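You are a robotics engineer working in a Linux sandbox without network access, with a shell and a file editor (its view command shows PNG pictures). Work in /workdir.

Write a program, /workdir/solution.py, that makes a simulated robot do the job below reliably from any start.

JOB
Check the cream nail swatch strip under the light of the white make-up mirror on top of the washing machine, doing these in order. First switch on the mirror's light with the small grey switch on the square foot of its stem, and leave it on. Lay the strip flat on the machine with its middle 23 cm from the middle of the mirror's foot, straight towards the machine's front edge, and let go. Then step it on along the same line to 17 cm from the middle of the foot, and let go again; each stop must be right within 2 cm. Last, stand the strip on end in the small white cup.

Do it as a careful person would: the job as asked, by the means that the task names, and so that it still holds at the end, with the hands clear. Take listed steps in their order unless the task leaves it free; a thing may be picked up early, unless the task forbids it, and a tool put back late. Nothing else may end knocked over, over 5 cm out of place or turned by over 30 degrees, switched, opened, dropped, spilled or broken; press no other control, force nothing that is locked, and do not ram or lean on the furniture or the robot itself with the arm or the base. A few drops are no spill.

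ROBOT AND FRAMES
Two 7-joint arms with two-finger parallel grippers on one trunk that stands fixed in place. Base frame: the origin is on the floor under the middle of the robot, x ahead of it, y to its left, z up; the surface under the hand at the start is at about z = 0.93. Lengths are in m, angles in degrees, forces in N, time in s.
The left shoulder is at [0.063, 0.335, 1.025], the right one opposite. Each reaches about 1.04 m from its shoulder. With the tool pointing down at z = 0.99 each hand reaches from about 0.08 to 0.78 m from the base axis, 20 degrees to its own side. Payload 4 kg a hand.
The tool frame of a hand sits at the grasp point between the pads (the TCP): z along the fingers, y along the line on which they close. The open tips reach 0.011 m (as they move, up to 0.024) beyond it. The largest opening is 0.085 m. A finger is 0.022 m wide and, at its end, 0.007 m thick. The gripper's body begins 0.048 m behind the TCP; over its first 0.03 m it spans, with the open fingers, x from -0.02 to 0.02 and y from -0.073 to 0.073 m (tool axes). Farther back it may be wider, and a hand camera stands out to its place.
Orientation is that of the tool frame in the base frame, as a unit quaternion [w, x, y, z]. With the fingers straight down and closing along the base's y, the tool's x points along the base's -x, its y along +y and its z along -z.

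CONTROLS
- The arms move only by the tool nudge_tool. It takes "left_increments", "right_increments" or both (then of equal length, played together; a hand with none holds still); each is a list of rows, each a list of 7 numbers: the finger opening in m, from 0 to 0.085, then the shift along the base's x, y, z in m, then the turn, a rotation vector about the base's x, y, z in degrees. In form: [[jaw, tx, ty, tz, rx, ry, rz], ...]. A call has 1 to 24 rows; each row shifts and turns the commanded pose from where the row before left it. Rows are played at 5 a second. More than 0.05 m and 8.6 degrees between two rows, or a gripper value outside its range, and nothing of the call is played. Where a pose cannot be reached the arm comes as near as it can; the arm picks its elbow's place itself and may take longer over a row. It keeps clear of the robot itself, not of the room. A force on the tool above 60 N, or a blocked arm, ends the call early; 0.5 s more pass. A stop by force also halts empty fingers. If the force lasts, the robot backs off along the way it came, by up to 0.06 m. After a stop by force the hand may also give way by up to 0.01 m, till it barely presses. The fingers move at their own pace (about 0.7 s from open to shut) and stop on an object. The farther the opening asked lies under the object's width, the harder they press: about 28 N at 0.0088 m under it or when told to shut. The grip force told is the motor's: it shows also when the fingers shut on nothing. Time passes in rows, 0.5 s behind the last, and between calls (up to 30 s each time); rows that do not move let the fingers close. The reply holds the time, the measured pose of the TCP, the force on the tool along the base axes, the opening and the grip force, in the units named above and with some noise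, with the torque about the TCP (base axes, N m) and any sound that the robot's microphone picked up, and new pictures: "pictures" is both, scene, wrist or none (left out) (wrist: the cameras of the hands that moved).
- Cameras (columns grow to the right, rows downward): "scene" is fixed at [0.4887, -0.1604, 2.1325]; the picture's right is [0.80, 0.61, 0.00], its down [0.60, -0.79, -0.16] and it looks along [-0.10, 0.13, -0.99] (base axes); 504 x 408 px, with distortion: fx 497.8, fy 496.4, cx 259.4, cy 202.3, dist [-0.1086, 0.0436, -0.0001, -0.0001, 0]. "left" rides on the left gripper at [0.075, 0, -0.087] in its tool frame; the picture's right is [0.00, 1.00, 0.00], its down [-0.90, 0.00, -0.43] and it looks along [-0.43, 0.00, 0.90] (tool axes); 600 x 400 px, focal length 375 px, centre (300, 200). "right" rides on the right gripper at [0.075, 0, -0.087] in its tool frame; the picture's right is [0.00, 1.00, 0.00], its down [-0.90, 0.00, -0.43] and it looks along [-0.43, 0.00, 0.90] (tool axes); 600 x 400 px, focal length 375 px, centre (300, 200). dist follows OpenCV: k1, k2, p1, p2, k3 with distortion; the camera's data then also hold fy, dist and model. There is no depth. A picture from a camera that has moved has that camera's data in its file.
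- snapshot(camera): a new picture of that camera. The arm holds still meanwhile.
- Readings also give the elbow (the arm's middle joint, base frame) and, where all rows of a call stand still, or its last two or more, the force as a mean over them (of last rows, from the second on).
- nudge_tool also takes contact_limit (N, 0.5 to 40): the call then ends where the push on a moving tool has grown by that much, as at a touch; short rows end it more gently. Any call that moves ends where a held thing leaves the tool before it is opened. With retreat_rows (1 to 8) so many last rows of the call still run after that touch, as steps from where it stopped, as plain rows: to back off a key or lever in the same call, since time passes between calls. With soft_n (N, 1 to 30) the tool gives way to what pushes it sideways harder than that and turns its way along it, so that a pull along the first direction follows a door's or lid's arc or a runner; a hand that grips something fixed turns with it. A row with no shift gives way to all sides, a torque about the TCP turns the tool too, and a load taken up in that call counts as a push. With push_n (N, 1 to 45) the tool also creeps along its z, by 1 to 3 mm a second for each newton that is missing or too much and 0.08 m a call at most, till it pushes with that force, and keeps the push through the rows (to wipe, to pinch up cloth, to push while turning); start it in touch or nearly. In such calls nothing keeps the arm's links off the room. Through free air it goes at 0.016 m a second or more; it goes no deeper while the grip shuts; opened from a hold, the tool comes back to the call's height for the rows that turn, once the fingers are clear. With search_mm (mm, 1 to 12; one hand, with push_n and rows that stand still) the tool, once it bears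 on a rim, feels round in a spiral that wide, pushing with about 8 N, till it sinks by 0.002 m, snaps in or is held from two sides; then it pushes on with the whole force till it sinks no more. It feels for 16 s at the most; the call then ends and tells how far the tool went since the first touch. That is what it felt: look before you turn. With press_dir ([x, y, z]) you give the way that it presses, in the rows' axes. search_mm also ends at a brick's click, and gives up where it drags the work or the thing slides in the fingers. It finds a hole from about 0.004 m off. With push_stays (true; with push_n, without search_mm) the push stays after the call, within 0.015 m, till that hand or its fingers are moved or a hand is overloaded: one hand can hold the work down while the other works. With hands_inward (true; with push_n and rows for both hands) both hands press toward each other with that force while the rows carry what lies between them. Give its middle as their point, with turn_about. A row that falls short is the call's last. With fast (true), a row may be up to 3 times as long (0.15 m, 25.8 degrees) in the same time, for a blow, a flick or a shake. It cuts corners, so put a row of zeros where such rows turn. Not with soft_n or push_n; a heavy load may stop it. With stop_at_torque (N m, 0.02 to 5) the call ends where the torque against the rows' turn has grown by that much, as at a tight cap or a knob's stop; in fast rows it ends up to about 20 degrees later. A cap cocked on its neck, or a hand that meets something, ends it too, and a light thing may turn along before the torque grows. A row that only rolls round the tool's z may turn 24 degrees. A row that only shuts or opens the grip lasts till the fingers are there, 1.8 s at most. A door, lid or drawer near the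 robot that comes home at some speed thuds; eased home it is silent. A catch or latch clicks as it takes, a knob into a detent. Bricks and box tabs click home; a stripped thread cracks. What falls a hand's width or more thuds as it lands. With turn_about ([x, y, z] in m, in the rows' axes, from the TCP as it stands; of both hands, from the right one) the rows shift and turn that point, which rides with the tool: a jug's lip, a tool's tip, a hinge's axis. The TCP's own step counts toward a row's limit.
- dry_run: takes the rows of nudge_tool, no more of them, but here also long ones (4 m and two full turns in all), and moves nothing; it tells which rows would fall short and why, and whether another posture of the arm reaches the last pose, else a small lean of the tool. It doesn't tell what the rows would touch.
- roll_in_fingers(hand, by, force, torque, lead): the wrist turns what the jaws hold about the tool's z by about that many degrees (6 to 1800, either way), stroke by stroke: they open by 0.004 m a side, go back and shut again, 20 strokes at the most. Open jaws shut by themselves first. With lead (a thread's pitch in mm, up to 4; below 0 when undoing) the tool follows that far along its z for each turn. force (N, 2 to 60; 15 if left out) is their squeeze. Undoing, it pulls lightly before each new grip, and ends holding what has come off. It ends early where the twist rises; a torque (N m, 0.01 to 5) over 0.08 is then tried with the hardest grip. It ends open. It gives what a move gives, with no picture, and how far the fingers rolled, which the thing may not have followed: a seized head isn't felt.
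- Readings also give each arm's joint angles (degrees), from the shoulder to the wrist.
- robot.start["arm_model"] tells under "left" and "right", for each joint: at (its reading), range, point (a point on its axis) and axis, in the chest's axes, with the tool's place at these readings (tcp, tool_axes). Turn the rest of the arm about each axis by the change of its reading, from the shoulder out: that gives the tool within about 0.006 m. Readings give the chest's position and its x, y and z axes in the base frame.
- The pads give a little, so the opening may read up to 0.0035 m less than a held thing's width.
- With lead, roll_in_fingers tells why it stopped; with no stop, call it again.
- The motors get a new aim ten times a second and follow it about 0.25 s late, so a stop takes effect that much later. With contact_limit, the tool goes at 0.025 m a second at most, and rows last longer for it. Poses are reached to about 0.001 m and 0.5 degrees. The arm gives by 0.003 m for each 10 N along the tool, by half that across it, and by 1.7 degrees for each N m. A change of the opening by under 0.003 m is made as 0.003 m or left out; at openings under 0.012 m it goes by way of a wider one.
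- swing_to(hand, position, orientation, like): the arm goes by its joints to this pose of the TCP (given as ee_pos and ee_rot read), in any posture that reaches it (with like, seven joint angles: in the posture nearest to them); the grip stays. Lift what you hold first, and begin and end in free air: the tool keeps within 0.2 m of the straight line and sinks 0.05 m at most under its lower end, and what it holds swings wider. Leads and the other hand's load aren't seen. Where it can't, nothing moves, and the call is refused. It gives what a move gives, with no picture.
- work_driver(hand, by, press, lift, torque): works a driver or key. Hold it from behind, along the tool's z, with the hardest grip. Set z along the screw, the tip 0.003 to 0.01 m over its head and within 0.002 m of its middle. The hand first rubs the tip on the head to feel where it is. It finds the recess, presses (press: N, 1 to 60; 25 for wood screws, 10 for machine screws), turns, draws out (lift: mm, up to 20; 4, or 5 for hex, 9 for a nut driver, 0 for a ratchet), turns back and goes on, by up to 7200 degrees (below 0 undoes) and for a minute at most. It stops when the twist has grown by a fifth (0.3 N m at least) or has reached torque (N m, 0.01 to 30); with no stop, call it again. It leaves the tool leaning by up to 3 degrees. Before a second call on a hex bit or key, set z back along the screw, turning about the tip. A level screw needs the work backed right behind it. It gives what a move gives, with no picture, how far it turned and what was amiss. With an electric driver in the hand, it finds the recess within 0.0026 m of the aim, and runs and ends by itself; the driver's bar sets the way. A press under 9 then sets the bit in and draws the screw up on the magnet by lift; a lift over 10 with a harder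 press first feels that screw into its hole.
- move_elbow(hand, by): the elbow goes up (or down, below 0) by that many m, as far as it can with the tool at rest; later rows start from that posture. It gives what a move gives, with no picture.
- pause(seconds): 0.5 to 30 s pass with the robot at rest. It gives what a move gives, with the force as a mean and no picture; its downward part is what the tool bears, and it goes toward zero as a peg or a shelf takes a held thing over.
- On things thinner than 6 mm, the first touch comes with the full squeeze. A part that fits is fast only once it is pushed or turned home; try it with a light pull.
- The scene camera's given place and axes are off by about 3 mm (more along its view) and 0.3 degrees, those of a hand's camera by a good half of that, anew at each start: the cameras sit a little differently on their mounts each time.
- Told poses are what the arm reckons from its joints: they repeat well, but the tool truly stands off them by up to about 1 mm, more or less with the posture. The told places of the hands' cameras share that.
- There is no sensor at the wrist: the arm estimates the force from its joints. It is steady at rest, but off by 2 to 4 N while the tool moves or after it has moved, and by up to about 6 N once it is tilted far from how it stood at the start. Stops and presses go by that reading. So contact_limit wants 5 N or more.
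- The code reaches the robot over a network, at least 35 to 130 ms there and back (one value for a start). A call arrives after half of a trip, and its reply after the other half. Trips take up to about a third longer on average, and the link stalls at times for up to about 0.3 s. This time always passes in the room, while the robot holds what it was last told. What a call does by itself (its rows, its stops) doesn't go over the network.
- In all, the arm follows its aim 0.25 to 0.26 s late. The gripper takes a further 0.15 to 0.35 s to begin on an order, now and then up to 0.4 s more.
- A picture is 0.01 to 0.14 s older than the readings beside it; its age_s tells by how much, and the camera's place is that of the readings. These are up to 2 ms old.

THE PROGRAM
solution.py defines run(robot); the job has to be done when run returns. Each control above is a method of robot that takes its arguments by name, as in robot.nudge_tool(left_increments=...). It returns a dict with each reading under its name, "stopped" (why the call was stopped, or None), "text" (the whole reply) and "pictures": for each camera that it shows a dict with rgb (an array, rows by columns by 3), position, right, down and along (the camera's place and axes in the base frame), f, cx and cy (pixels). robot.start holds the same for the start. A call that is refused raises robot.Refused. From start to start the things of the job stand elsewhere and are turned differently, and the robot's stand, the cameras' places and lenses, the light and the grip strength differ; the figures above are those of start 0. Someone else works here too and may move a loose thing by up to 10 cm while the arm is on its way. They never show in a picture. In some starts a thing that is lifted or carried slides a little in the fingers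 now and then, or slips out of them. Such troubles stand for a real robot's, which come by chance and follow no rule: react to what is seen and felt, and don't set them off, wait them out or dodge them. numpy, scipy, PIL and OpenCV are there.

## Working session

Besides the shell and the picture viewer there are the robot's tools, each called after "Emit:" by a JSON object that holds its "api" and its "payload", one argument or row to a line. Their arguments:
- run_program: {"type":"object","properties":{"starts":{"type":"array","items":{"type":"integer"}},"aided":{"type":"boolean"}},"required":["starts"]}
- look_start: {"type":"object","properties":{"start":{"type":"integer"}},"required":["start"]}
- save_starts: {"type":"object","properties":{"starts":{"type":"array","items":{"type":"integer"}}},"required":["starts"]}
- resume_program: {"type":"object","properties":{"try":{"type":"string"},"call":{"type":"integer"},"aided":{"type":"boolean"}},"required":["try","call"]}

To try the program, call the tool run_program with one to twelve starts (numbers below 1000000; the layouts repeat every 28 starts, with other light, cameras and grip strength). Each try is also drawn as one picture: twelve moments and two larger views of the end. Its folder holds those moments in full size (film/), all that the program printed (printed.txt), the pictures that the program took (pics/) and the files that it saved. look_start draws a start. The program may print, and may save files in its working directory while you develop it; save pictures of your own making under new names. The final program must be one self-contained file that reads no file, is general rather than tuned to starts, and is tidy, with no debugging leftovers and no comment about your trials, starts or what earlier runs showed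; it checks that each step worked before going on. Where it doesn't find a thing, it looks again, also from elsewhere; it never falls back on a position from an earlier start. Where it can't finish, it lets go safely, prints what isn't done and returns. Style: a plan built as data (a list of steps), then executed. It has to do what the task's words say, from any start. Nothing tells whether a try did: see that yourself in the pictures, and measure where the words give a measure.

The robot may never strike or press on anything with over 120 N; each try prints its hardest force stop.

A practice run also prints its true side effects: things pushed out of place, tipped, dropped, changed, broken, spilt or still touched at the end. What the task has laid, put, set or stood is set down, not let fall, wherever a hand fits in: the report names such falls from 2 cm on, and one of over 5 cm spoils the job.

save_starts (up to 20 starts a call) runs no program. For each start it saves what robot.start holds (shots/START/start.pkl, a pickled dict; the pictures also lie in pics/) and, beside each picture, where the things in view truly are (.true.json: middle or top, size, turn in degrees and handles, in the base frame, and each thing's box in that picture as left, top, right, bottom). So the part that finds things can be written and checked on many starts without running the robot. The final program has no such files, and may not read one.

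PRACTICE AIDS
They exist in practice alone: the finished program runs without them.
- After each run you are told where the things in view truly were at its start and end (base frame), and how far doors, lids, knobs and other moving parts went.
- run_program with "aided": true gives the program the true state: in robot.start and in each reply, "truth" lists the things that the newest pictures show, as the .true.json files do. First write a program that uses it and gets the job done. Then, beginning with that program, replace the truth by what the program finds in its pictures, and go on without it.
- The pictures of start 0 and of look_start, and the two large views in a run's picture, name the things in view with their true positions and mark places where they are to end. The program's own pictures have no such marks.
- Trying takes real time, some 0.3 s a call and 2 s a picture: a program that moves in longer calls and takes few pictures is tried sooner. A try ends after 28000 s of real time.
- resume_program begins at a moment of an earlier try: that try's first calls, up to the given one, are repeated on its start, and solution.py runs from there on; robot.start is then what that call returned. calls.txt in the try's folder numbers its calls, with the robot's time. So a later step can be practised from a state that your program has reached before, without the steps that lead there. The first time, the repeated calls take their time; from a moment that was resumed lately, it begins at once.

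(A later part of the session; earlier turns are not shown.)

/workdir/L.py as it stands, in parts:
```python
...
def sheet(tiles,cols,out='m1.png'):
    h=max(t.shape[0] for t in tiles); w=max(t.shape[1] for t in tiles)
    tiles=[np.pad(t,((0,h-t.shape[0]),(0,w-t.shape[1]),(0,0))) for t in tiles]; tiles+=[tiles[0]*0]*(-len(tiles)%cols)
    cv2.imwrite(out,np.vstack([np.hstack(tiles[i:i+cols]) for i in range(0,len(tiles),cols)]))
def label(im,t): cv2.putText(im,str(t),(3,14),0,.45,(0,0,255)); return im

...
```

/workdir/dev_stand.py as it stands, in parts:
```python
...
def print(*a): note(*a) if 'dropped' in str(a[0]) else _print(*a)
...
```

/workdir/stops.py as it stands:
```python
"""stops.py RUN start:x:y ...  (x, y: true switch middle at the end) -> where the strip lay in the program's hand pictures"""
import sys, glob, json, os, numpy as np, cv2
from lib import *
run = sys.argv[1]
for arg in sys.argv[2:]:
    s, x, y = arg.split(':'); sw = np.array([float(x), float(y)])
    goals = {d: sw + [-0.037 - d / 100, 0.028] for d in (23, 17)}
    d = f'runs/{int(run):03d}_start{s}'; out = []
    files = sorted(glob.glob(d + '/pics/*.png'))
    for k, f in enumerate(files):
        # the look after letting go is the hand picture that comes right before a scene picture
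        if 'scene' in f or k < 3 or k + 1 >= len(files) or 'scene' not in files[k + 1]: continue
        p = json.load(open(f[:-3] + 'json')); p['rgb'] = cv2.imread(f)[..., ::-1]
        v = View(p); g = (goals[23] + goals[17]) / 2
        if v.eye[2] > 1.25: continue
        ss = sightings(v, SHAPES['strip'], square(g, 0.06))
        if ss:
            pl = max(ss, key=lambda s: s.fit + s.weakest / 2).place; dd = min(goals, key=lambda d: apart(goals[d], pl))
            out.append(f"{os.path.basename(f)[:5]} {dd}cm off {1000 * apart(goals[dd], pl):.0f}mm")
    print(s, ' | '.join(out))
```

Emit:
{"api": "run_program", "payload": {
  "starts": [16800,16801,16802,16803,16804,16805,16806,16807,16808,16809]
}}

```text
start 16800: the program ran to its end; ended at 153 s after 74 calls; force stops 0; side effects: none; picture: runs/042_start16800/film.png
truly, at the start (base frame, m): mirror light switch middle [0.7, -0.114, 0.958], turned to -0.0 degrees (shut 0.0, open 24.0); nail swatch middle [0.368, -0.072, 0.937], turned 90.0 degrees; washer top top [0.625, -0.025, 0.93], turned -90.0 degrees; rinsing cup middle [0.507, 0.134, 0.968], turned 37.0 degrees; make-up mirror head middle [0.663, -0.055, 1.13], turned to 0.0 degrees (shut 0.0, open 60.0); washer soap drawer middle [0.377, 0.191, 0.85], slid to 0.0 (shut 0.0, open 0.2); washer power button middle [0.294, -0.205, 0.84], slid to -0.0 (shut 0.0, open 0.002); gel polish pot middle [0.57, -0.283, 0.939], turned 0.0 degrees; washer program dial middle [0.286, -0.02, 0.856], turned to -0.0 degrees (shut 0.0, open 315.0); make-up mirror lid middle [0.633, -0.117, 0.956], turned to -0.0 degrees (shut 0.0, open 92.0); washer start button middle [0.294, -0.31, 0.84], slid to -0.0 (shut 0.0, open 0.002); make-up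 mirror middle [0.663, -0.081, 1.03], turned 0.0 degrees
truly, at the end (base frame, m): mirror light switch middle [0.7, -0.114, 0.958], turned to 24.0 degrees (shut 0.0, open 24.0); nail swatch middle [0.509, 0.134, 0.989], turned -50.0 degrees; washer top top [0.625, -0.025, 0.93], turned -90.0 degrees; rinsing cup middle [0.507, 0.134, 0.968], turned 37.0 degrees; lint screen middle [0.45, -0.54, 0.954], turned 0.0 degrees; dryer water tank middle [0.368, -0.482, 0.848], slid to 0.0 (shut 0.0, open 0.2); gel polish pot middle [0.57, -0.283, 0.939], turned 0.0 degrees; lint ball middle [0.42, -0.7, 0.935], turned 150.0 degrees; washer soap drawer middle [0.377, 0.191, 0.85], slid to 0.0 (shut 0.0, open 0.2); water heater dial middle [0.435, 0.748, 0.96], turned to 90.0 degrees (shut 0.0, open 180.0); dryer program dial middle [0.286, -0.695, 0.856], turned to -0.0 degrees (shut 0.0, open 315.0); lint ball middle [0.52, -0.73, 0.935], turned 100.0 degrees; lint ball middle [0.45, -0.78, 0.935], turned 50.0 degrees
truly, parts that move: mirror light switch turns from 0 (shut) to 24 (open) degrees: -0 at the start, -0 to 24 on the way, 24 at the end; make-up mirror head turns from 0 (shut) to 60 (open) degrees: 0 at the start, 0 to 0 on the way, 0 at the end; washer soap drawer slides from 0 (shut) to 200 (open) mm: 0 at the start, 0 to 0 on the way, 0 at the end; washer power button slides from 0 (shut) to 2 (open) mm: -0 at the start, -0 to -0 on the way, -0 at the end; washer program dial turns from 0 (shut) to 315 (open) degrees: -0 at the start, -0 to -0 on the way, -0 at the end; make-up mirror lid turns from 0 (shut) to 92 (open) degrees: -0 at the start, -0 to -0 on the way, -0 at the end; washer start button slides from 0 (shut) to 2 (open) mm: -0 at the start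, -0 to -0 on the way, -0 at the end; water heater dial turns from 0 (shut) to 180 (open) degrees: 90 at the start, 90 to 90 on the way, 90 at the end
Done: switch on the mirror's light
Done: lay the strip 23 cm from the mirror's foot
Done: step the strip on to 17 cm from the mirror's foot
Done: stand the strip on end in the cup

start 16801: the program ran to its end; ended at 391 s after 153 calls; force stops 0; side effects: none; picture: runs/042_start16801/film.png
truly, at the start (base frame, m): mirror light switch middle [0.748, -0.02, 0.958], turned to -0.0 degrees (shut 0.0, open 24.0); nail swatch middle [0.428, -0.126, 0.937], turned 90.0 degrees; washer top top [0.625, 0.025, 0.93], turned -90.0 degrees; rinsing cup middle [0.457, 0.168, 0.968], turned 11.0 degrees; washer soap drawer middle [0.377, 0.241, 0.85], slid to 0.0 (shut 0.0, open 0.2); washer power button middle [0.294, -0.155, 0.84], slid to -0.0 (shut 0.0, open 0.002); washer program dial middle [0.286, 0.03, 0.856], turned to -0.0 degrees (shut 0.0, open 315.0); washer start button middle [0.294, -0.26, 0.84], slid to -0.0 (shut 0.0, open 0.002); make-up mirror head middle [0.711, 0.039, 1.13], turned to 0.0 degrees (shut 0.0, open 60.0); lint screen middle [0.45, -0.49, 0.954], turned 0.0 degrees; make-up mirror lid middle [0.681, -0.023, 0.956], turned to -0.0 degrees (shut 0.0, open 92.0); dryer water tank middle [0.368, -0.432, 0.848], slid to 0.0 (shut 0.0, open 0.2)
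truly, at the end (base frame, m): mirror light switch middle [0.748, -0.018, 0.958], turned to 24.0 degrees (shut 0.0, open 24.0); nail swatch middle [0.459, 0.168, 0.989], turned -80.0 degrees; washer top top [0.625, 0.025, 0.93], turned -90.0 degrees; rinsing cup middle [0.457, 0.168, 0.968], turned 12.0 degrees; lint screen middle [0.45, -0.49, 0.954], turned 0.0 degrees; dryer water tank middle [0.368, -0.432, 0.848], slid to 0.0 (shut 0.0, open 0.2); lint ball middle [0.42, -0.65, 0.935], turned 150.0 degrees; washer soap drawer middle [0.377, 0.241, 0.85], slid to 0.0 (shut 0.0, open 0.2); dryer program dial middle [0.286, -0.645, 0.856], turned to -0.0 degrees (shut 0.0, open 315.0)
truly, parts that move: mirror light switch turns from 0 (shut) to 24 (open) degrees: -0 at the start, -0 to 24 on the way, 24 at the end; washer soap drawer slides from 0 (shut) to 200 (open) mm: 0 at the start, 0 to 0 on the way, 0 at the end; washer power button slides from 0 (shut) to 2 (open) mm: -0 at the start, -0 to -0 on the way, -0 at the end; washer program dial turns from 0 (shut) to 315 (open) degrees: -0 at the start, -0 to -0 on the way, -0 at the end; washer start button slides from 0 (shut) to 2 (open) mm: -0 at the start, -0 to -0 on the way, -0 at the end; make-up mirror head turns from 0 (shut) to 60 (open) degrees: 0 at the start, 0 to 0 on the way, 0 at the end; make-up mirror lid turns from 0 (shut) to 92 (open) degrees: -0 at the start, -0 to -0 on the way, -0 at the end; dryer water tank slides from 0 (shut) to 200 (open) mm: 0 at the start, 0 to 0 on the way, 0 at the end
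Done: switch on the mirror's light
Done: lay the strip 23 cm from the mirror's foot
Done: step the strip on to 17 cm from the mirror's foot
Setback while trying to stand the strip on end in the cup: stopped in row 4 (left hand): the held thing left the tool; the commanded pose is now the measured one
Setback while trying to stand the strip on end in the cup: stopped in row 19 (right hand): the held thing left the tool; the commanded pose is now the measured one
Setback while trying to stand the strip on end in the cup: the strip met something on its way down
Done: stand the strip on end in the cup

start 16802: the program ran to its end; ended at 257 s after 102 calls; force stops 0; side effects: none; picture: runs/042_start16802/film.png
truly, at the start (base frame, m): mirror light switch middle [0.716, 0.011, 0.958], turned to -0.0 degrees (shut 0.0, open 24.0); nail swatch middle [0.587, -0.238, 0.937], turned 90.0 degrees; washer top top [0.625, -0.075, 0.93], turned -90.0 degrees; rinsing cup middle [0.341, 0.082, 0.968], turned -164.0 degrees; make-up mirror head middle [0.679, 0.07, 1.13], turned to 0.0 degrees (shut 0.0, open 60.0); washer soap drawer middle [0.377, 0.141, 0.85], slid to 0.0 (shut 0.0, open 0.2); washer program dial middle [0.286, -0.07, 0.856], turned to -0.0 degrees (shut 0.0, open 315.0); washer power button middle [0.294, -0.255, 0.84], slid to -0.0 (shut 0.0, open 0.002); gel polish pot middle [0.532, -0.36, 0.939], turned 0.0 degrees; washer start button middle [0.294, -0.36, 0.84], slid to -0.0 (shut 0.0, open 0.002); make-up mirror lid middle [0.649, 0.008, 0.956], turned to -0.0 degrees (shut 0.0, open 92.0); make-up mirror middle [0.679, 0.044, 1.03], turned 0.0 degrees
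truly, at the end (base frame, m): mirror light switch middle [0.716, 0.013, 0.958], turned to 24.0 degrees (shut 0.0, open 24.0); nail swatch middle [0.36, 0.025, 0.989], turned 170.0 degrees; washer top top [0.625, -0.075, 0.93], turned -90.0 degrees; rinsing cup middle [0.359, 0.024, 0.968], turned -163.0 degrees; gel polish pot middle [0.532, -0.36, 0.939], turned 0.0 degrees; lint screen middle [0.45, -0.59, 0.954], turned 0.0 degrees; dryer water tank middle [0.368, -0.532, 0.848], slid to 0.0 (shut 0.0, open 0.2); water heater dial middle [0.435, 0.698, 0.96], turned to 90.0 degrees (shut 0.0, open 180.0); washer soap drawer middle [0.377, 0.141, 0.85], slid to 0.0 (shut 0.0, open 0.2); dryer program dial middle [0.286, -0.745, 0.856], turned to -0.0 degrees (shut 0.0, open 315.0)
truly, parts that move: mirror light switch turns from 0 (shut) to 24 (open) degrees: -0 at the start, -0 to 24 on the way, 24 at the end; make-up mirror head turns from 0 (shut) to 60 (open) degrees: 0 at the start, 0 to 0 on the way, 0 at the end; washer soap drawer slides from 0 (shut) to 200 (open) mm: 0 at the start, 0 to 0 on the way, 0 at the end; washer program dial turns from 0 (shut) to 315 (open) degrees: -0 at the start, -0 to -0 on the way, -0 at the end; washer power button slides from 0 (shut) to 2 (open) mm: -0 at the start, -0 to -0 on the way, -0 at the end; washer start button slides from 0 (shut) to 2 (open) mm: -0 at the start, -0 to -0 on the way, -0 at the end; make-up mirror lid turns from 0 (shut) to 92 (open) degrees: -0 at the start, -0 to -0 on the way, -0 at the end; water heater dial turns from 0 (shut) to 180 (open) degrees: 90 at the start, 90 to 90 on the way, 90 at the end
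Done: switch on the mirror's light
Done: lay the strip 23 cm from the mirror's foot
Done: step the strip on to 17 cm from the mirror's foot
Done: stand the strip on end in the cup

start 16803: the program ran to its end; ended at 222 s after 101 calls; force stops 0; side effects: none; picture: runs/042_start16803/film.png
truly, at the start (base frame, m): mirror light switch middle [0.94, -0.098, 0.958], turned to -0.0 degrees (shut 0.0, open 24.0); nail swatch middle [0.549, -0.33, 0.937], turned 90.0 degrees; washer top top [0.725, -0.025, 0.93], turned -90.0 degrees; rinsing cup middle [0.453, 0.216, 0.968], turned -112.0 degrees; washer power button middle [0.394, -0.205, 0.84], slid to -0.0 (shut 0.0, open 0.002); washer program dial middle [0.386, -0.02, 0.856], turned to -0.0 degrees (shut 0.0, open 315.0); washer start button middle [0.394, -0.31, 0.84], slid to -0.0 (shut 0.0, open 0.002); washer soap drawer middle [0.477, 0.191, 0.85], slid to 0.0 (shut 0.0, open 0.2); gel polish pot middle [0.67, -0.208, 0.939], turned 0.0 degrees
truly, at the end (base frame, m): mirror light switch middle [0.94, -0.096, 0.958], turned to 24.0 degrees (shut 0.0, open 24.0); nail swatch middle [0.454, 0.221, 0.989], turned -49.0 degrees; washer top top [0.725, -0.025, 0.93], turned -90.0 degrees; rinsing cup middle [0.453, 0.216, 0.968], turned -111.0 degrees; lint screen middle [0.55, -0.54, 0.954], turned 0.0 degrees; washer start button middle [0.394, -0.31, 0.84], slid to -0.0 (shut 0.0, open 0.002); dryer water tank middle [0.468, -0.482, 0.848], slid to 0.0 (shut 0.0, open 0.2); washer power button middle [0.394, -0.205, 0.84], slid to -0.0 (shut 0.0, open 0.002); washer soap drawer middle [0.477, 0.191, 0.85], slid to 0.0 (shut 0.0, open 0.2); dryer program dial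 middle [0.386, -0.695, 0.856], turned to -0.0 degrees (shut 0.0, open 315.0); water heater dial middle [0.535, 0.748, 0.96], turned to 90.0 degrees (shut 0.0, open 180.0)
truly, parts that move: mirror light switch turns from 0 (shut) to 24 (open) degrees: -0 at the start, -0 to 24 on the way, 24 at the end; washer power button slides from 0 (shut) to 2 (open) mm: -0 at the start, -0 to -0 on the way, -0 at the end; washer program dial turns from 0 (shut) to 315 (open) degrees: -0 at the start, -0 to -0 on the way, -0 at the end; washer start button slides from 0 (shut) to 2 (open) mm: -0 at the start, -0 to -0 on the way, -0 at the end; washer soap drawer slides from 0 (shut) to 200 (open) mm: 0 at the start, 0 to 0 on the way, 0 at the end; water heater dial turns from 0 (shut) to 180 (open) degrees: 90 at the start, 90 to 90 on the way, 90 at the end; dryer water tank slides from 0 (shut) to 200 (open) mm: 0 at the start, 0 to 0 on the way, 0 at the end; make-up mirror lid turns from 0 (shut) to 92 (open) degrees: -0 at the start, -0 to -0 on the way, -0 at the end
Done: switch on the mirror's light
Setback while trying to lay the strip 23 cm from the mirror's foot: the fingers didn't close on the strip
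Setback while trying to lay the strip 23 cm from the mirror's foot: stopped in row 4 (right hand): the held thing left the tool; the commanded pose is now the measured one
Done: lay the strip 23 cm from the mirror's foot
Done: step the strip on to 17 cm from the mirror's foot
Done: stand the strip on end in the cup

start 16804: the program ran to its end; ended at 173 s after 76 calls; force stops 0; side effects: none; picture: runs/042_start16804/film.png
truly, at the start (base frame, m): mirror light switch middle [0.904, -0.075, 0.958], turned to -0.0 degrees (shut 0.0, open 24.0); nail swatch middle [0.779, -0.194, 0.937], turned 90.0 degrees; washer top top [0.675, -0.025, 0.93], turned -90.0 degrees; rinsing cup middle [0.834, 0.167, 0.968], turned -16.0 degrees; washer power button middle [0.344, -0.205, 0.84], slid to -0.0 (shut 0.0, open 0.002); washer program dial middle [0.336, -0.02, 0.856], turned to -0.0 degrees (shut 0.0, open 315.0); washer start button middle [0.344, -0.31, 0.84], slid to -0.0 (shut 0.0, open 0.002); washer soap drawer middle [0.427, 0.191, 0.85], slid to 0.0 (shut 0.0, open 0.2)
truly, at the end (base frame, m): mirror light switch middle [0.904, -0.073, 0.958], turned to 24.0 degrees (shut 0.0, open 24.0); nail swatch middle [0.841, 0.166, 0.989], turned -130.0 degrees; washer top top [0.675, -0.025, 0.93], turned -90.0 degrees; rinsing cup middle [0.835, 0.167, 0.968], turned -16.0 degrees; lint screen middle [0.5, -0.54, 0.954], turned 0.0 degrees; dryer water tank middle [0.418, -0.482, 0.848], slid to 0.0 (shut 0.0, open 0.2); washer soap drawer middle [0.427, 0.191, 0.85], slid to 0.0 (shut 0.0, open 0.2); dryer program dial middle [0.336, -0.695, 0.856], turned to -0.0 degrees (shut 0.0, open 315.0)
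truly, parts that move: mirror light switch turns from 0 (shut) to 24 (open) degrees: -0 at the start, -0 to 24 on the way, 24 at the end; washer power button slides from 0 (shut) to 2 (open) mm: -0 at the start, -0 to -0 on the way, -0 at the end; washer program dial turns from 0 (shut) to 315 (open) degrees: -0 at the start, -0 to -0 on the way, -0 at the end; washer start button slides from 0 (shut) to 2 (open) mm: -0 at the start, -0 to -0 on the way, -0 at the end; washer soap drawer slides from 0 (shut) to 200 (open) mm: 0 at the start, 0 to 0 on the way, 0 at the end; dryer water tank slides from 0 (shut) to 200 (open) mm: 0 at the start, 0 to 0 on the way, 0 at the end; dryer program dial turns from 0 (shut) to 315 (open) degrees: -0 at the start, -0 to -0 on the way, -0 at the end; make-up mirror lid turns from 0 (shut) to 92 (open) degrees: -0 at the start, -0 to -0 on the way, -0 at the end
Done: switch on the mirror's light
Done: lay the strip 23 cm from the mirror's foot
Done: step the strip on to 17 cm from the mirror's foot
Done: stand the strip on end in the cup

start 16805: the program ran to its end; ended at 240 s after 104 calls; force stops 0; side effects: none; picture: runs/042_start16805/film.png
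truly, at the start (base frame, m): mirror light switch middle [0.708, 0.168, 0.958], turned to -0.0 degrees (shut 0.0, open 24.0); nail swatch middle [0.356, -0.311, 0.937], turned 90.0 degrees; washer top top [0.625, -0.025, 0.93], turned -90.0 degrees; rinsing cup middle [0.406, -0.065, 0.968], turned 93.0 degrees; make-up mirror head middle [0.671, 0.227, 1.13], turned to 0.0 degrees (shut 0.0, open 60.0); gel polish pot middle [0.531, -0.31, 0.939], turned 0.0 degrees; washer program dial middle [0.286, -0.02, 0.856], turned to -0.0 degrees (shut 0.0, open 315.0); washer power button middle [0.294, -0.205, 0.84], slid to -0.0 (shut 0.0, open 0.002); washer soap drawer middle [0.377, 0.191, 0.85], slid to 0.0 (shut 0.0, open 0.2); washer start button middle [0.294, -0.31, 0.84], slid to -0.0 (shut 0.0, open 0.002); make-up mirror lid middle [0.641, 0.165, 0.956], turned to -0.0 degrees (shut 0.0, open 92.0); make-up mirror middle [0.671, 0.201, 1.03], turned 0.0 degrees
truly, at the end (base frame, m): mirror light switch middle [0.708, 0.17, 0.958], turned to 24.0 degrees (shut 0.0, open 24.0); nail swatch middle [0.407, -0.068, 0.989], turned -170.0 degrees; washer top top [0.625, -0.025, 0.93], turned -90.0 degrees; rinsing cup middle [0.406, -0.065, 0.968], turned 93.0 degrees; lint screen middle [0.45, -0.54, 0.954], turned 0.0 degrees; gel polish pot middle [0.531, -0.31, 0.939], turned 0.0 degrees; dryer water tank middle [0.368, -0.482, 0.848], slid to 0.0 (shut 0.0, open 0.2); washer soap drawer middle [0.377, 0.191, 0.85], slid to 0.0 (shut 0.0, open 0.2); make-up mirror head middle [0.671, 0.227, 1.13], turned to 0.0 degrees (shut 0.0, open 60.0); lint ball middle [0.39, -0.74, 0.935], turned 0.0 degrees; dryer program dial middle [0.286, -0.695, 0.856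], turned to -0.0 degrees (shut 0.0, open 315.0); lint ball middle [0.52, -0.73, 0.935], turned 100.0 degrees; lint ball middle [0.45, -0.78, 0.935], turned 50.0 degrees; make-up mirror lid middle [0.641, 0.165, 0.956], turned to -0.0 degrees (shut 0.0, open 92.0); make-up mirror middle [0.671, 0.201, 1.03], turned 0.0 degrees
truly, parts that move: mirror light switch turns from 0 (shut) to 24 (open) degrees: -0 at the start, -0 to 24 on the way, 24 at the end; make-up mirror head turns from 0 (shut) to 60 (open) degrees: 0 at the start, 0 to 0 on the way, 0 at the end; washer program dial turns from 0 (shut) to 315 (open) degrees: -0 at the start, -0 to -0 on the way, -0 at the end; washer power button slides from 0 (shut) to 2 (open) mm: -0 at the start, -0 to -0 on the way, -0 at the end; washer soap drawer slides from 0 (shut) to 200 (open) mm: 0 at the start, 0 to 0 on the way, 0 at the end; washer start button slides from 0 (shut) to 2 (open) mm: -0 at the start, -0 to -0 on the way, -0 at the end; make-up mirror lid turns from 0 (shut) to 92 (open) degrees: -0 at the start, -0 to -0 on the way, -0 at the end; dryer water tank slides from 0 (shut) to 200 (open) mm: 0 at the start, 0 to 0 on the way, 0 at the end
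Done: switch on the mirror's light
Done: lay the strip 23 cm from the mirror's foot
Done: step the strip on to 17 cm from the mirror's foot
Setback while trying to stand the strip on end in the cup: the strip has swung in the fingers
Done: stand the strip on end in the cup

start 16806: the program ran to its end; ended at 158 s after 75 calls; force stops 0; side effects: none; picture: runs/042_start16806/film.png
truly, at the start (base frame, m): mirror light switch middle [0.682, -0.107, 0.958], turned to -0.0 degrees (shut 0.0, open 24.0); nail swatch middle [0.408, -0.264, 0.937], turned 90.0 degrees; washer top top [0.675, -0.025, 0.93], turned -90.0 degrees; rinsing cup middle [0.448, 0.135, 0.968], turned 113.0 degrees; make-up mirror head middle [0.645, -0.048, 1.13], turned to 0.0 degrees (shut 0.0, open 60.0); washer program dial middle [0.336, -0.02, 0.856], turned to -0.0 degrees (shut 0.0, open 315.0); washer power button middle [0.344, -0.205, 0.84], slid to -0.0 (shut 0.0, open 0.002); washer soap drawer middle [0.427, 0.191, 0.85], slid to 0.0 (shut 0.0, open 0.2); washer start button middle [0.344, -0.31, 0.84], slid to -0.0 (shut 0.0, open 0.002); make-up mirror lid middle [0.615, -0.11, 0.956], turned to -0.0 degrees (shut 0.0, open 92.0); make-up mirror middle [0.645, -0.074, 1.03], turned 0.0 degrees
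truly, at the end (base frame, m): mirror light switch middle [0.682, -0.105, 0.958], turned to 24.0 degrees (shut 0.0, open 24.0); nail swatch middle [0.451, 0.137, 0.989], turned -10.0 degrees; washer top top [0.675, -0.025, 0.93], turned -90.0 degrees; rinsing cup middle [0.448, 0.135, 0.968], turned 113.0 degrees; lint screen middle [0.5, -0.54, 0.954], turned 0.0 degrees; dryer water tank middle [0.418, -0.482, 0.848], slid to 0.0 (shut 0.0, open 0.2); washer power button middle [0.344, -0.205, 0.84], slid to -0.0 (shut 0.0, open 0.002); washer soap drawer middle [0.427, 0.191, 0.85], slid to 0.0 (shut 0.0, open 0.2); dryer program dial middle [0.336, -0.695, 0.856], turned to -0.0 degrees (shut 0.0, open 315.0); water heater dial middle [0.485, 0.748, 0.96], turned to 90.0 degrees (shut 0.0, open 180.0); gel polish pot middle [0.687, -0.31, 0.939], turned 0.0 degrees
truly, parts that move: mirror light switch turns from 0 (shut) to 24 (open) degrees: -0 at the start, -0 to 24 on the way, 24 at the end; make-up mirror head turns from 0 (shut) to 60 (open) degrees: 0 at the start, 0 to 0 on the way, 0 at the end; washer program dial turns from 0 (shut) to 315 (open) degrees: -0 at the start, -0 to -0 on the way, -0 at the end; washer power button slides from 0 (shut) to 2 (open) mm: -0 at the start, -0 to -0 on the way, -0 at the end; washer soap drawer slides from 0 (shut) to 200 (open) mm: 0 at the start, 0 to 0 on the way, 0 at the end; washer start button slides from 0 (shut) to 2 (open) mm: -0 at the start, -0 to -0 on the way, -0 at the end; make-up mirror lid turns from 0 (shut) to 92 (open) degrees: -0 at the start, -0 to -0 on the way, -0 at the end; water heater dial turns from 0 (shut) to 180 (open) degrees: 90 at the start, 90 to 90 on the way, 90 at the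 end
Done: switch on the mirror's light
Done: lay the strip 23 cm from the mirror's foot
Done: step the strip on to 17 cm from the mirror's foot
Done: stand the strip on end in the cup

start 16807: the program ran to its end; ended at 165 s after 75 calls; force stops 0; side effects: none; picture: runs/042_start16807/film.png
truly, at the start (base frame, m): mirror light switch middle [0.909, 0.003, 0.958], turned to -0.0 degrees (shut 0.0, open 24.0); nail swatch middle [0.479, -0.243, 0.937], turned 90.0 degrees; washer top top [0.675, 0.025, 0.93], turned -90.0 degrees; rinsing cup middle [0.489, 0.308, 0.968], turned -94.0 degrees; washer power button middle [0.344, -0.155, 0.84], slid to -0.0 (shut 0.0, open 0.002); washer program dial middle [0.336, 0.03, 0.856], turned to -0.0 degrees (shut 0.0, open 315.0); washer soap drawer middle [0.427, 0.241, 0.85], slid to 0.0 (shut 0.0, open 0.2); washer start button middle [0.344, -0.26, 0.84], slid to -0.0 (shut 0.0, open 0.002); gel polish pot middle [0.671, -0.26, 0.939], turned 0.0 degrees
truly, at the end (base frame, m): mirror light switch middle [0.908, 0.004, 0.958], turned to 23.8 degrees (shut 0.0, open 24.0); nail swatch middle [0.49, 0.31, 0.989], turned -30.0 degrees; washer top top [0.675, 0.025, 0.93], turned -90.0 degrees; rinsing cup middle [0.489, 0.308, 0.968], turned -94.0 degrees; lint screen middle [0.5, -0.49, 0.954], turned 0.0 degrees; dryer water tank middle [0.418, -0.432, 0.848], slid to 0.0 (shut 0.0, open 0.2); lint ball middle [0.47, -0.65, 0.935], turned 150.0 degrees; washer soap drawer middle [0.427, 0.241, 0.85], slid to 0.0 (shut 0.0, open 0.2); dryer program dial middle [0.336, -0.645, 0.856], turned to -0.0 degrees (shut 0.0, open 315.0); lint ball middle [0.57, -0.68, 0.935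], turned 100.0 degrees; gel polish pot middle [0.671, -0.26, 0.939], turned 0.0 degrees
truly, parts that move: mirror light switch turns from 0 (shut) to 24 (open) degrees: -0 at the start, -0 to 24 on the way, 23.8 at the end; washer power button slides from 0 (shut) to 2 (open) mm: -0 at the start, -0 to -0 on the way, -0 at the end; washer program dial turns from 0 (shut) to 315 (open) degrees: -0 at the start, -0 to -0 on the way, -0 at the end; washer soap drawer slides from 0 (shut) to 200 (open) mm: 0 at the start, 0 to 0 on the way, 0 at the end; washer start button slides from 0 (shut) to 2 (open) mm: -0 at the start, -0 to -0 on the way, -0 at the end; dryer water tank slides from 0 (shut) to 200 (open) mm: 0 at the start, 0 to 0 on the way, 0 at the end; make-up mirror lid turns from 0 (shut) to 92 (open) degrees: -0 at the start, -0 to -0 on the way, -0 at the end; make-up mirror head turns from 0 (shut) to 60 (open) degrees: 0 at the start, 0 to 0 on the way, 0 at the end
Done: switch on the mirror's light
Done: lay the strip 23 cm from the mirror's foot
Done: step the strip on to 17 cm from the mirror's foot
Done: stand the strip on end in the cup

start 16808: the program ran to its end; ended at 204 s after 93 calls; force stops 0; side effects: none; picture: runs/042_start16808/film.png
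truly, at the start (base frame, m): mirror light switch middle [0.919, -0.045, 0.958], turned to -0.0 degrees (shut 0.0, open 24.0); nail swatch middle [0.439, 0.079, 0.937], turned 90.0 degrees; washer top top [0.675, 0.025, 0.93], turned -90.0 degrees; rinsing cup middle [0.584, 0.1, 0.968], turned 178.0 degrees; washer program dial middle [0.336, 0.03, 0.856], turned to -0.0 degrees (shut 0.0, open 315.0); washer soap drawer middle [0.427, 0.241, 0.85], slid to 0.0 (shut 0.0, open 0.2); washer power button middle [0.344, -0.155, 0.84], slid to -0.0 (shut 0.0, open 0.002); washer start button middle [0.344, -0.26, 0.84], slid to -0.0 (shut 0.0, open 0.002); gel polish pot middle [0.663, -0.26, 0.939], turned 0.0 degrees
truly, at the end (base frame, m): mirror light switch middle [0.919, -0.044, 0.958], turned to 24.0 degrees (shut 0.0, open 24.0); nail swatch middle [0.584, 0.103, 0.989], turned -31.0 degrees; washer top top [0.675, 0.025, 0.93], turned -90.0 degrees; rinsing cup middle [0.584, 0.1, 0.968], turned 178.0 degrees; lint screen middle [0.5, -0.49, 0.954], turned 0.0 degrees; dryer water tank middle [0.418, -0.432, 0.848], slid to 0.0 (shut 0.0, open 0.2); lint ball middle [0.47, -0.65, 0.935], turned 150.0 degrees; washer soap drawer middle [0.427, 0.241, 0.85], slid to 0.0 (shut 0.0, open 0.2); lint ball middle [0.44, -0.69, 0.935], turned 0.0 degrees; dryer program dial middle [0.336, -0.645, 0.856], turned to -0.0 degrees (shut 0.0, open 315.0); lint ball middle [0.57, -0.68, 0.935], turned 100.0 degrees; gel polish pot middle [0.663, -0.26, 0.939], turned 0.0 degrees
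truly, parts that move: mirror light switch turns from 0 (shut) to 24 (open) degrees: -0 at the start, -0 to 24 on the way, 24 at the end; washer program dial turns from 0 (shut) to 315 (open) degrees: -0 at the start, -0 to -0 on the way, -0 at the end; washer soap drawer slides from 0 (shut) to 200 (open) mm: 0 at the start, 0 to 0 on the way, 0 at the end; washer power button slides from 0 (shut) to 2 (open) mm: -0 at the start, -0 to -0 on the way, -0 at the end; washer start button slides from 0 (shut) to 2 (open) mm: -0 at the start, -0 to -0 on the way, -0 at the end; dryer water tank slides from 0 (shut) to 200 (open) mm: 0 at the start, 0 to 0 on the way, 0 at the end; dryer program dial turns from 0 (shut) to 315 (open) degrees: -0 at the start, -0 to -0 on the way, -0 at the end; make-up mirror lid turns from 0 (shut) to 92 (open) degrees: -0 at the start, -0 to -0 on the way, -0 at the end
Done: switch on the mirror's light
Setback while trying to lay the strip 23 cm from the mirror's foot: stopped in row 4 (left hand): the held thing left the tool; the commanded pose is now the measured one
Done: lay the strip 23 cm from the mirror's foot
Done: step the strip on to 17 cm from the mirror's foot
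Done: stand the strip on end in the cup

start 16809: the program ran to its end; ended at 157 s after 73 calls; force stops 0; side effects: none; picture: runs/042_start16809/film.png
truly, at the start (base frame, m): mirror light switch middle [0.777, -0.159, 0.958], turned to -0.0 degrees (shut 0.0, open 24.0); nail swatch middle [0.516, -0.217, 0.937], turned 90.0 degrees; washer top top [0.625, -0.025, 0.93], turned -90.0 degrees; rinsing cup middle [0.534, 0.099, 0.968], turned 66.0 degrees; make-up mirror head middle [0.74, -0.1, 1.13], turned to 0.0 degrees (shut 0.0, open 60.0); washer soap drawer middle [0.377, 0.191, 0.85], slid to 0.0 (shut 0.0, open 0.2); washer program dial middle [0.286, -0.02, 0.856], turned to -0.0 degrees (shut 0.0, open 315.0); washer power button middle [0.294, -0.205, 0.84], slid to -0.0 (shut 0.0, open 0.002); washer start button middle [0.294, -0.31, 0.84], slid to -0.0 (shut 0.0, open 0.002); make-up mirror lid middle [0.71, -0.162, 0.956], turned to -0.0 degrees (shut 0.0, open 92.0); make-up mirror middle [0.74, -0.126, 1.03], turned 0.0 degrees; gel polish pot middle [0.607, -0.31, 0.939], turned 0.0 degrees
truly, at the end (base frame, m): mirror light switch middle [0.777, -0.157, 0.958], turned to 24.0 degrees (shut 0.0, open 24.0); nail swatch middle [0.534, 0.103, 0.989], turned -170.0 degrees; washer top top [0.625, -0.025, 0.93], turned -90.0 degrees; rinsing cup middle [0.534, 0.099, 0.968], turned 66.0 degrees; lint screen middle [0.45, -0.54, 0.954], turned 0.0 degrees; dryer water tank middle [0.368, -0.482, 0.848], slid to 0.0 (shut 0.0, open 0.2); gel polish pot middle [0.607, -0.31, 0.939], turned 0.0 degrees; washer soap drawer middle [0.377, 0.191, 0.85], slid to 0.0 (shut 0.0, open 0.2); dryer program dial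 middle [0.286, -0.695, 0.856], turned to -0.0 degrees (shut 0.0, open 315.0)
truly, parts that move: mirror light switch turns from 0 (shut) to 24 (open) degrees: -0 at the start, -0 to 24 on the way, 24 at the end; make-up mirror head turns from 0 (shut) to 60 (open) degrees: 0 at the start, 0 to 0 on the way, 0 at the end; washer soap drawer slides from 0 (shut) to 200 (open) mm: 0 at the start, 0 to 0 on the way, 0 at the end; washer program dial turns from 0 (shut) to 315 (open) degrees: -0 at the start, -0 to -0 on the way, -0 at the end; washer power button slides from 0 (shut) to 2 (open) mm: -0 at the start, -0 to -0 on the way, -0 at the end; washer start button slides from 0 (shut) to 2 (open) mm: -0 at the start, -0 to -0 on the way, -0 at the end; make-up mirror lid turns from 0 (shut) to 92 (open) degrees: -0 at the start, -0 to -0 on the way, -0 at the end; dryer water tank slides from 0 (shut) to 200 (open) mm: 0 at the start, 0 to 0 on the way, 0 at the end
Done: switch on the mirror's light
Done: lay the strip 23 cm from the mirror's foot
Done: step the strip on to 17 cm from the mirror's foot
Done: stand the strip on end in the cup
```

```bash
cd /workdir; export OMP_NUM_THREADS=1; python stops.py 42 16800:0.7:-0.114 16801:0.748:-0.018 16802:0.716:0.013 16803:0.94:-0.096 16804:0.904:-0.073 16805:0.708:0.17 16806:0.682:-0.105 16807:0.908:0.004 16808:0.919:-0.044 16809:0.777:-0.157; ls runs/042_start16801/pics | tr '\n' ' '; echo; cut -c1-150 runs/042_start16801/calls.txt | sed -n 95,153p
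```

```text
16800 041_l 23cm off 3mm | 062_l 17cm off 4mm | 071_l 17cm off 4mm
16801 055_l 23cm off 1mm | 076_l 17cm off 2mm | 084_l 17cm off 1mm | 103_r 17cm off 13mm
16802 040_r 23cm off 1mm | 053_l 17cm off 23mm | 076_l 17cm off 1mm
16803 074_l 23cm off 3mm | 093_l 17cm off 2mm | 101_l 17cm off 2mm
16804 039_r 23cm off 3mm | 064_l 17cm off 2mm | 072_l 17cm off 2mm
16805 041_r 23cm off 7mm | 062_r 17cm off 3mm | 074_l 17cm off 3mm | 104_r 17cm off 3mm
16806 039_r 23cm off 3mm | 062_r 17cm off 2mm | 071_r 17cm off 2mm
16807 040_r 23cm off 3mm | 064_l 17cm off 0mm | 072_l 17cm off 0mm
16808 061_l 23cm off 4mm | 081_l 17cm off 3mm | 093_r 17cm off 4mm
16809 039_r 23cm off 4mm | 063_l 17cm off 4mm | 072_l 17cm off 3mm
000_left.json 000_left.png 000_right.json 000_right.png 000_scene.json 000_scene.png 005_scene.json 005_scene.png 008_right.json 008_right.png 012_right.json 012_right.png 019_right.json 019_right.png 020_scene.json 020_scene.png 025_left.json 025_left.png 030_left.json 030_left.png 032_scene.json 032_scene.png 036_left.json 036_left.png 038_left.json 038_left.png 042_left.json 042_left.png 055_left.json 055_left.png 056_scene.json 056_scene.png 057_scene.json 057_scene.png 060_left.json 060_left.png 064_left.json 064_left.png 076_left.json 076_left.png 077_scene.json 077_scene.png 078_scene.json 078_scene.png 081_left.json 081_left.png 084_left.json 084_left.png 089_scene.json 089_scene.png 097_scene.json 097_scene.png 100_right.json 100_right.png 103_right.json 103_right.png 108_scene.json 108_scene.png 114_scene.json 114_scene.png 117_left.json 117_left.png 120_left.json 120_left.png 137_scene.json 137_scene.png 140_left.json 140_left.png 143_left.json 143_left.png 154_left.json 154_left.png 160_right.json 160_right.png 163_right.json 163_right.png 167_scene.json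 167_scene.png 171_right.json 171_right.png 173_right.json 173_right.png 184_scene.json 184_scene.png 
95 236.3 s nudge_tool
96 236.4 s snapshot
97 239.6 s nudge_tool
98 241.1 s nudge_tool
99 242.5 s nudge_tool
100 244.5 s nudge_tool
101 246.6 s nudge_tool
102 247.6 s nudge_tool
103 250.8 s nudge_tool
104 252.6 s nudge_tool
105 254.0 s nudge_tool
106 255.3 s nudge_tool
107 256.7 s nudge_tool
108 261.9 s nudge_tool
109 262.7 s swing_to
110 264.5 s nudge_tool
111 264.6 s snapshot
112 295.5 s nudge_tool
113 295.6 s snapshot
114 297.6 s nudge_tool
115 301.7 s nudge_tool
116 301.8 s snapshot
117 305.0 s nudge_tool
118 306.5 s nudge_tool
119 307.9 s nudge_tool
120 310.1 s nudge_tool
121 312.9 s nudge_tool
122 314.3 s nudge_tool
123 315.5 s nudge_tool
124 317.2 s nudge_tool
125 318.8 s nudge_tool
126 318.9 s snapshot
127 326.4 s nudge_tool
128 329.6 s nudge_tool
129 330.5 s swing_to
130 333.9 s nudge_tool
131 334.0 s snapshot
132 336.0 s nudge_tool
133 339.8 s nudge_tool
134 339.9 s snapshot
135 343.1 s nudge_tool
136 344.8 s nudge_tool
137 346.2 s nudge_tool
138 346.3 s snapshot
139 351.8 s nudge_tool
140 356.4 s nudge_tool
141 357.1 s nudge_tool
142 357.2 s snapshot
143 360.6 s nudge_tool
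144 360.6 s snapshot
145 361.9 s nudge_tool
146 365.5 s nudge_tool
147 368.9 s nudge_tool
148 370.9 s nudge_tool
149 373.0 s nudge_tool
150 377.9 s nudge_tool
151 382.4 s nudge_tool
152 390.4 s swing_to
153 390.5 s snapshot
```

View /workdir/runs/042_start16801/film.png

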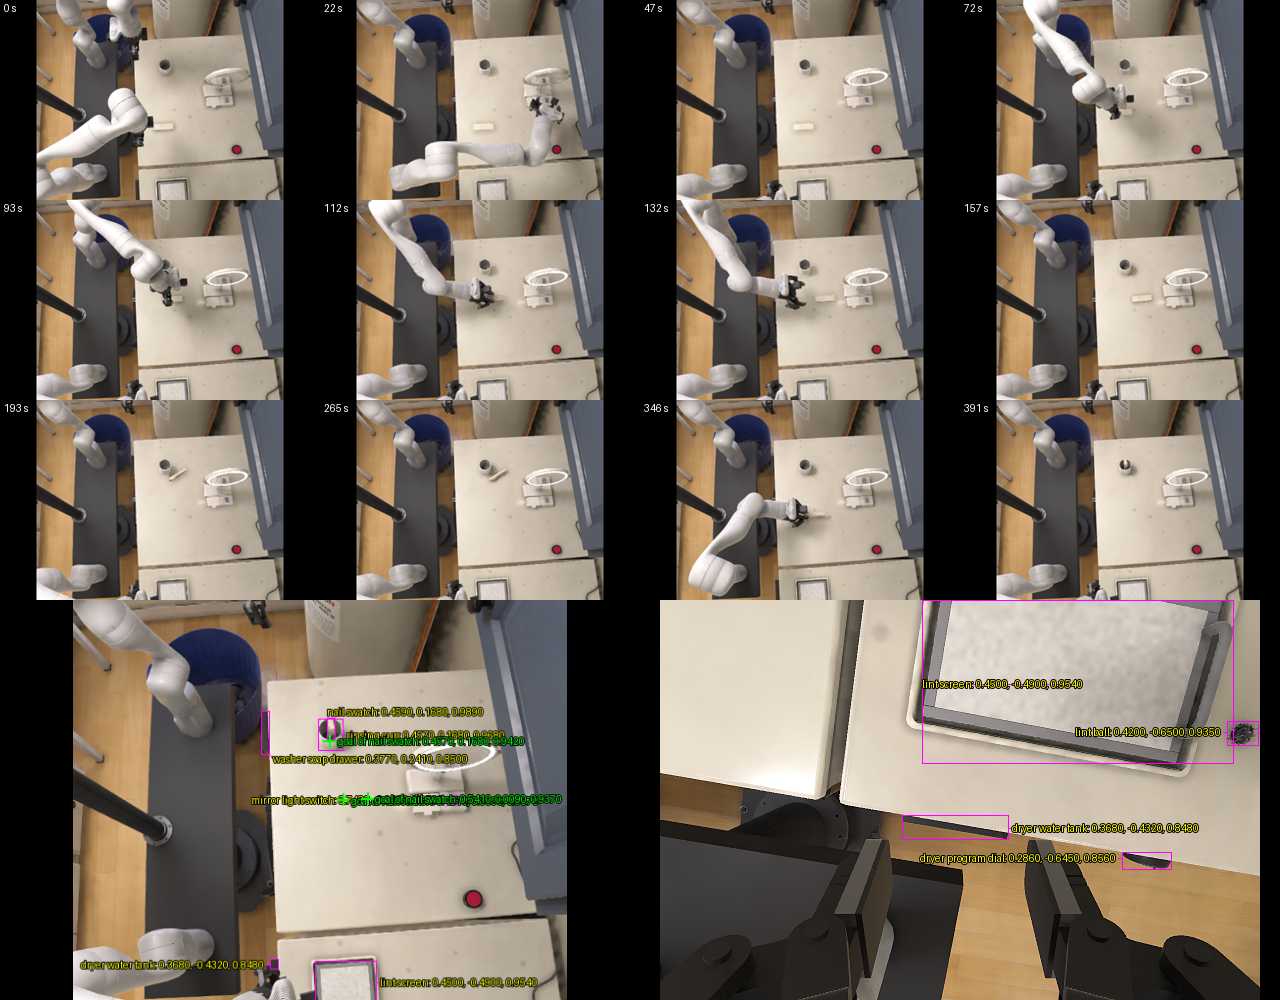

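```bash
cd /workdir; python - <<'E'
import cv2,L,glob
fs=['16801/pics/117_left','16801/pics/120_left','16801/pics/137_scene','16802/pics/040_right','16802/pics/053_left','16802/pics/076_left']
print([f.split('/')[-1][:5] for f in sorted(glob.glob('runs/042_start16802/pics/*.png'))])
l=sorted(glob.glob('runs/042_start16805/pics/*.png')); print([f.split('/')[-1][:5] for f in l])
t=[L.label(cv2.imread('runs/042_start'+f+'.png'),f) for f in fs]
i=[k for k,f in enumerate(l) if '074_l' in f][0]
t+=[L.label(cv2.imread(f),f[14:]) for f in l[i+2:i+5]]
L.sheet(t,3)
E
```

```text
['000_l', '000_r', '000_s', '005_s', '008_r', '012_r', '019_r', '020_s', '023_r', '027_r', '040_r', '041_s', '042_s', '049_l', '053_l', '056_s', '060_l', '064_l', '076_l', '077_s', '078_s', '084_r', '088_r', '100_r', '105_l', '108_l', '113_s', '116_l', '119_l', '120_l', '128_s']
['000_l', '000_r', '000_s', '005_s', '008_r', '012_r', '019_r', '020_s', '023_r', '027_r', '041_r', '042_s', '043_s', '046_r', '050_r', '062_r', '063_s', '064_s', '071_l', '074_l', '079_s', '083_l', '085_l', '086_l', '098_s', '101_r', '104_r', '109_s', '114_r', '116_r', '117_r', '129_s']
```

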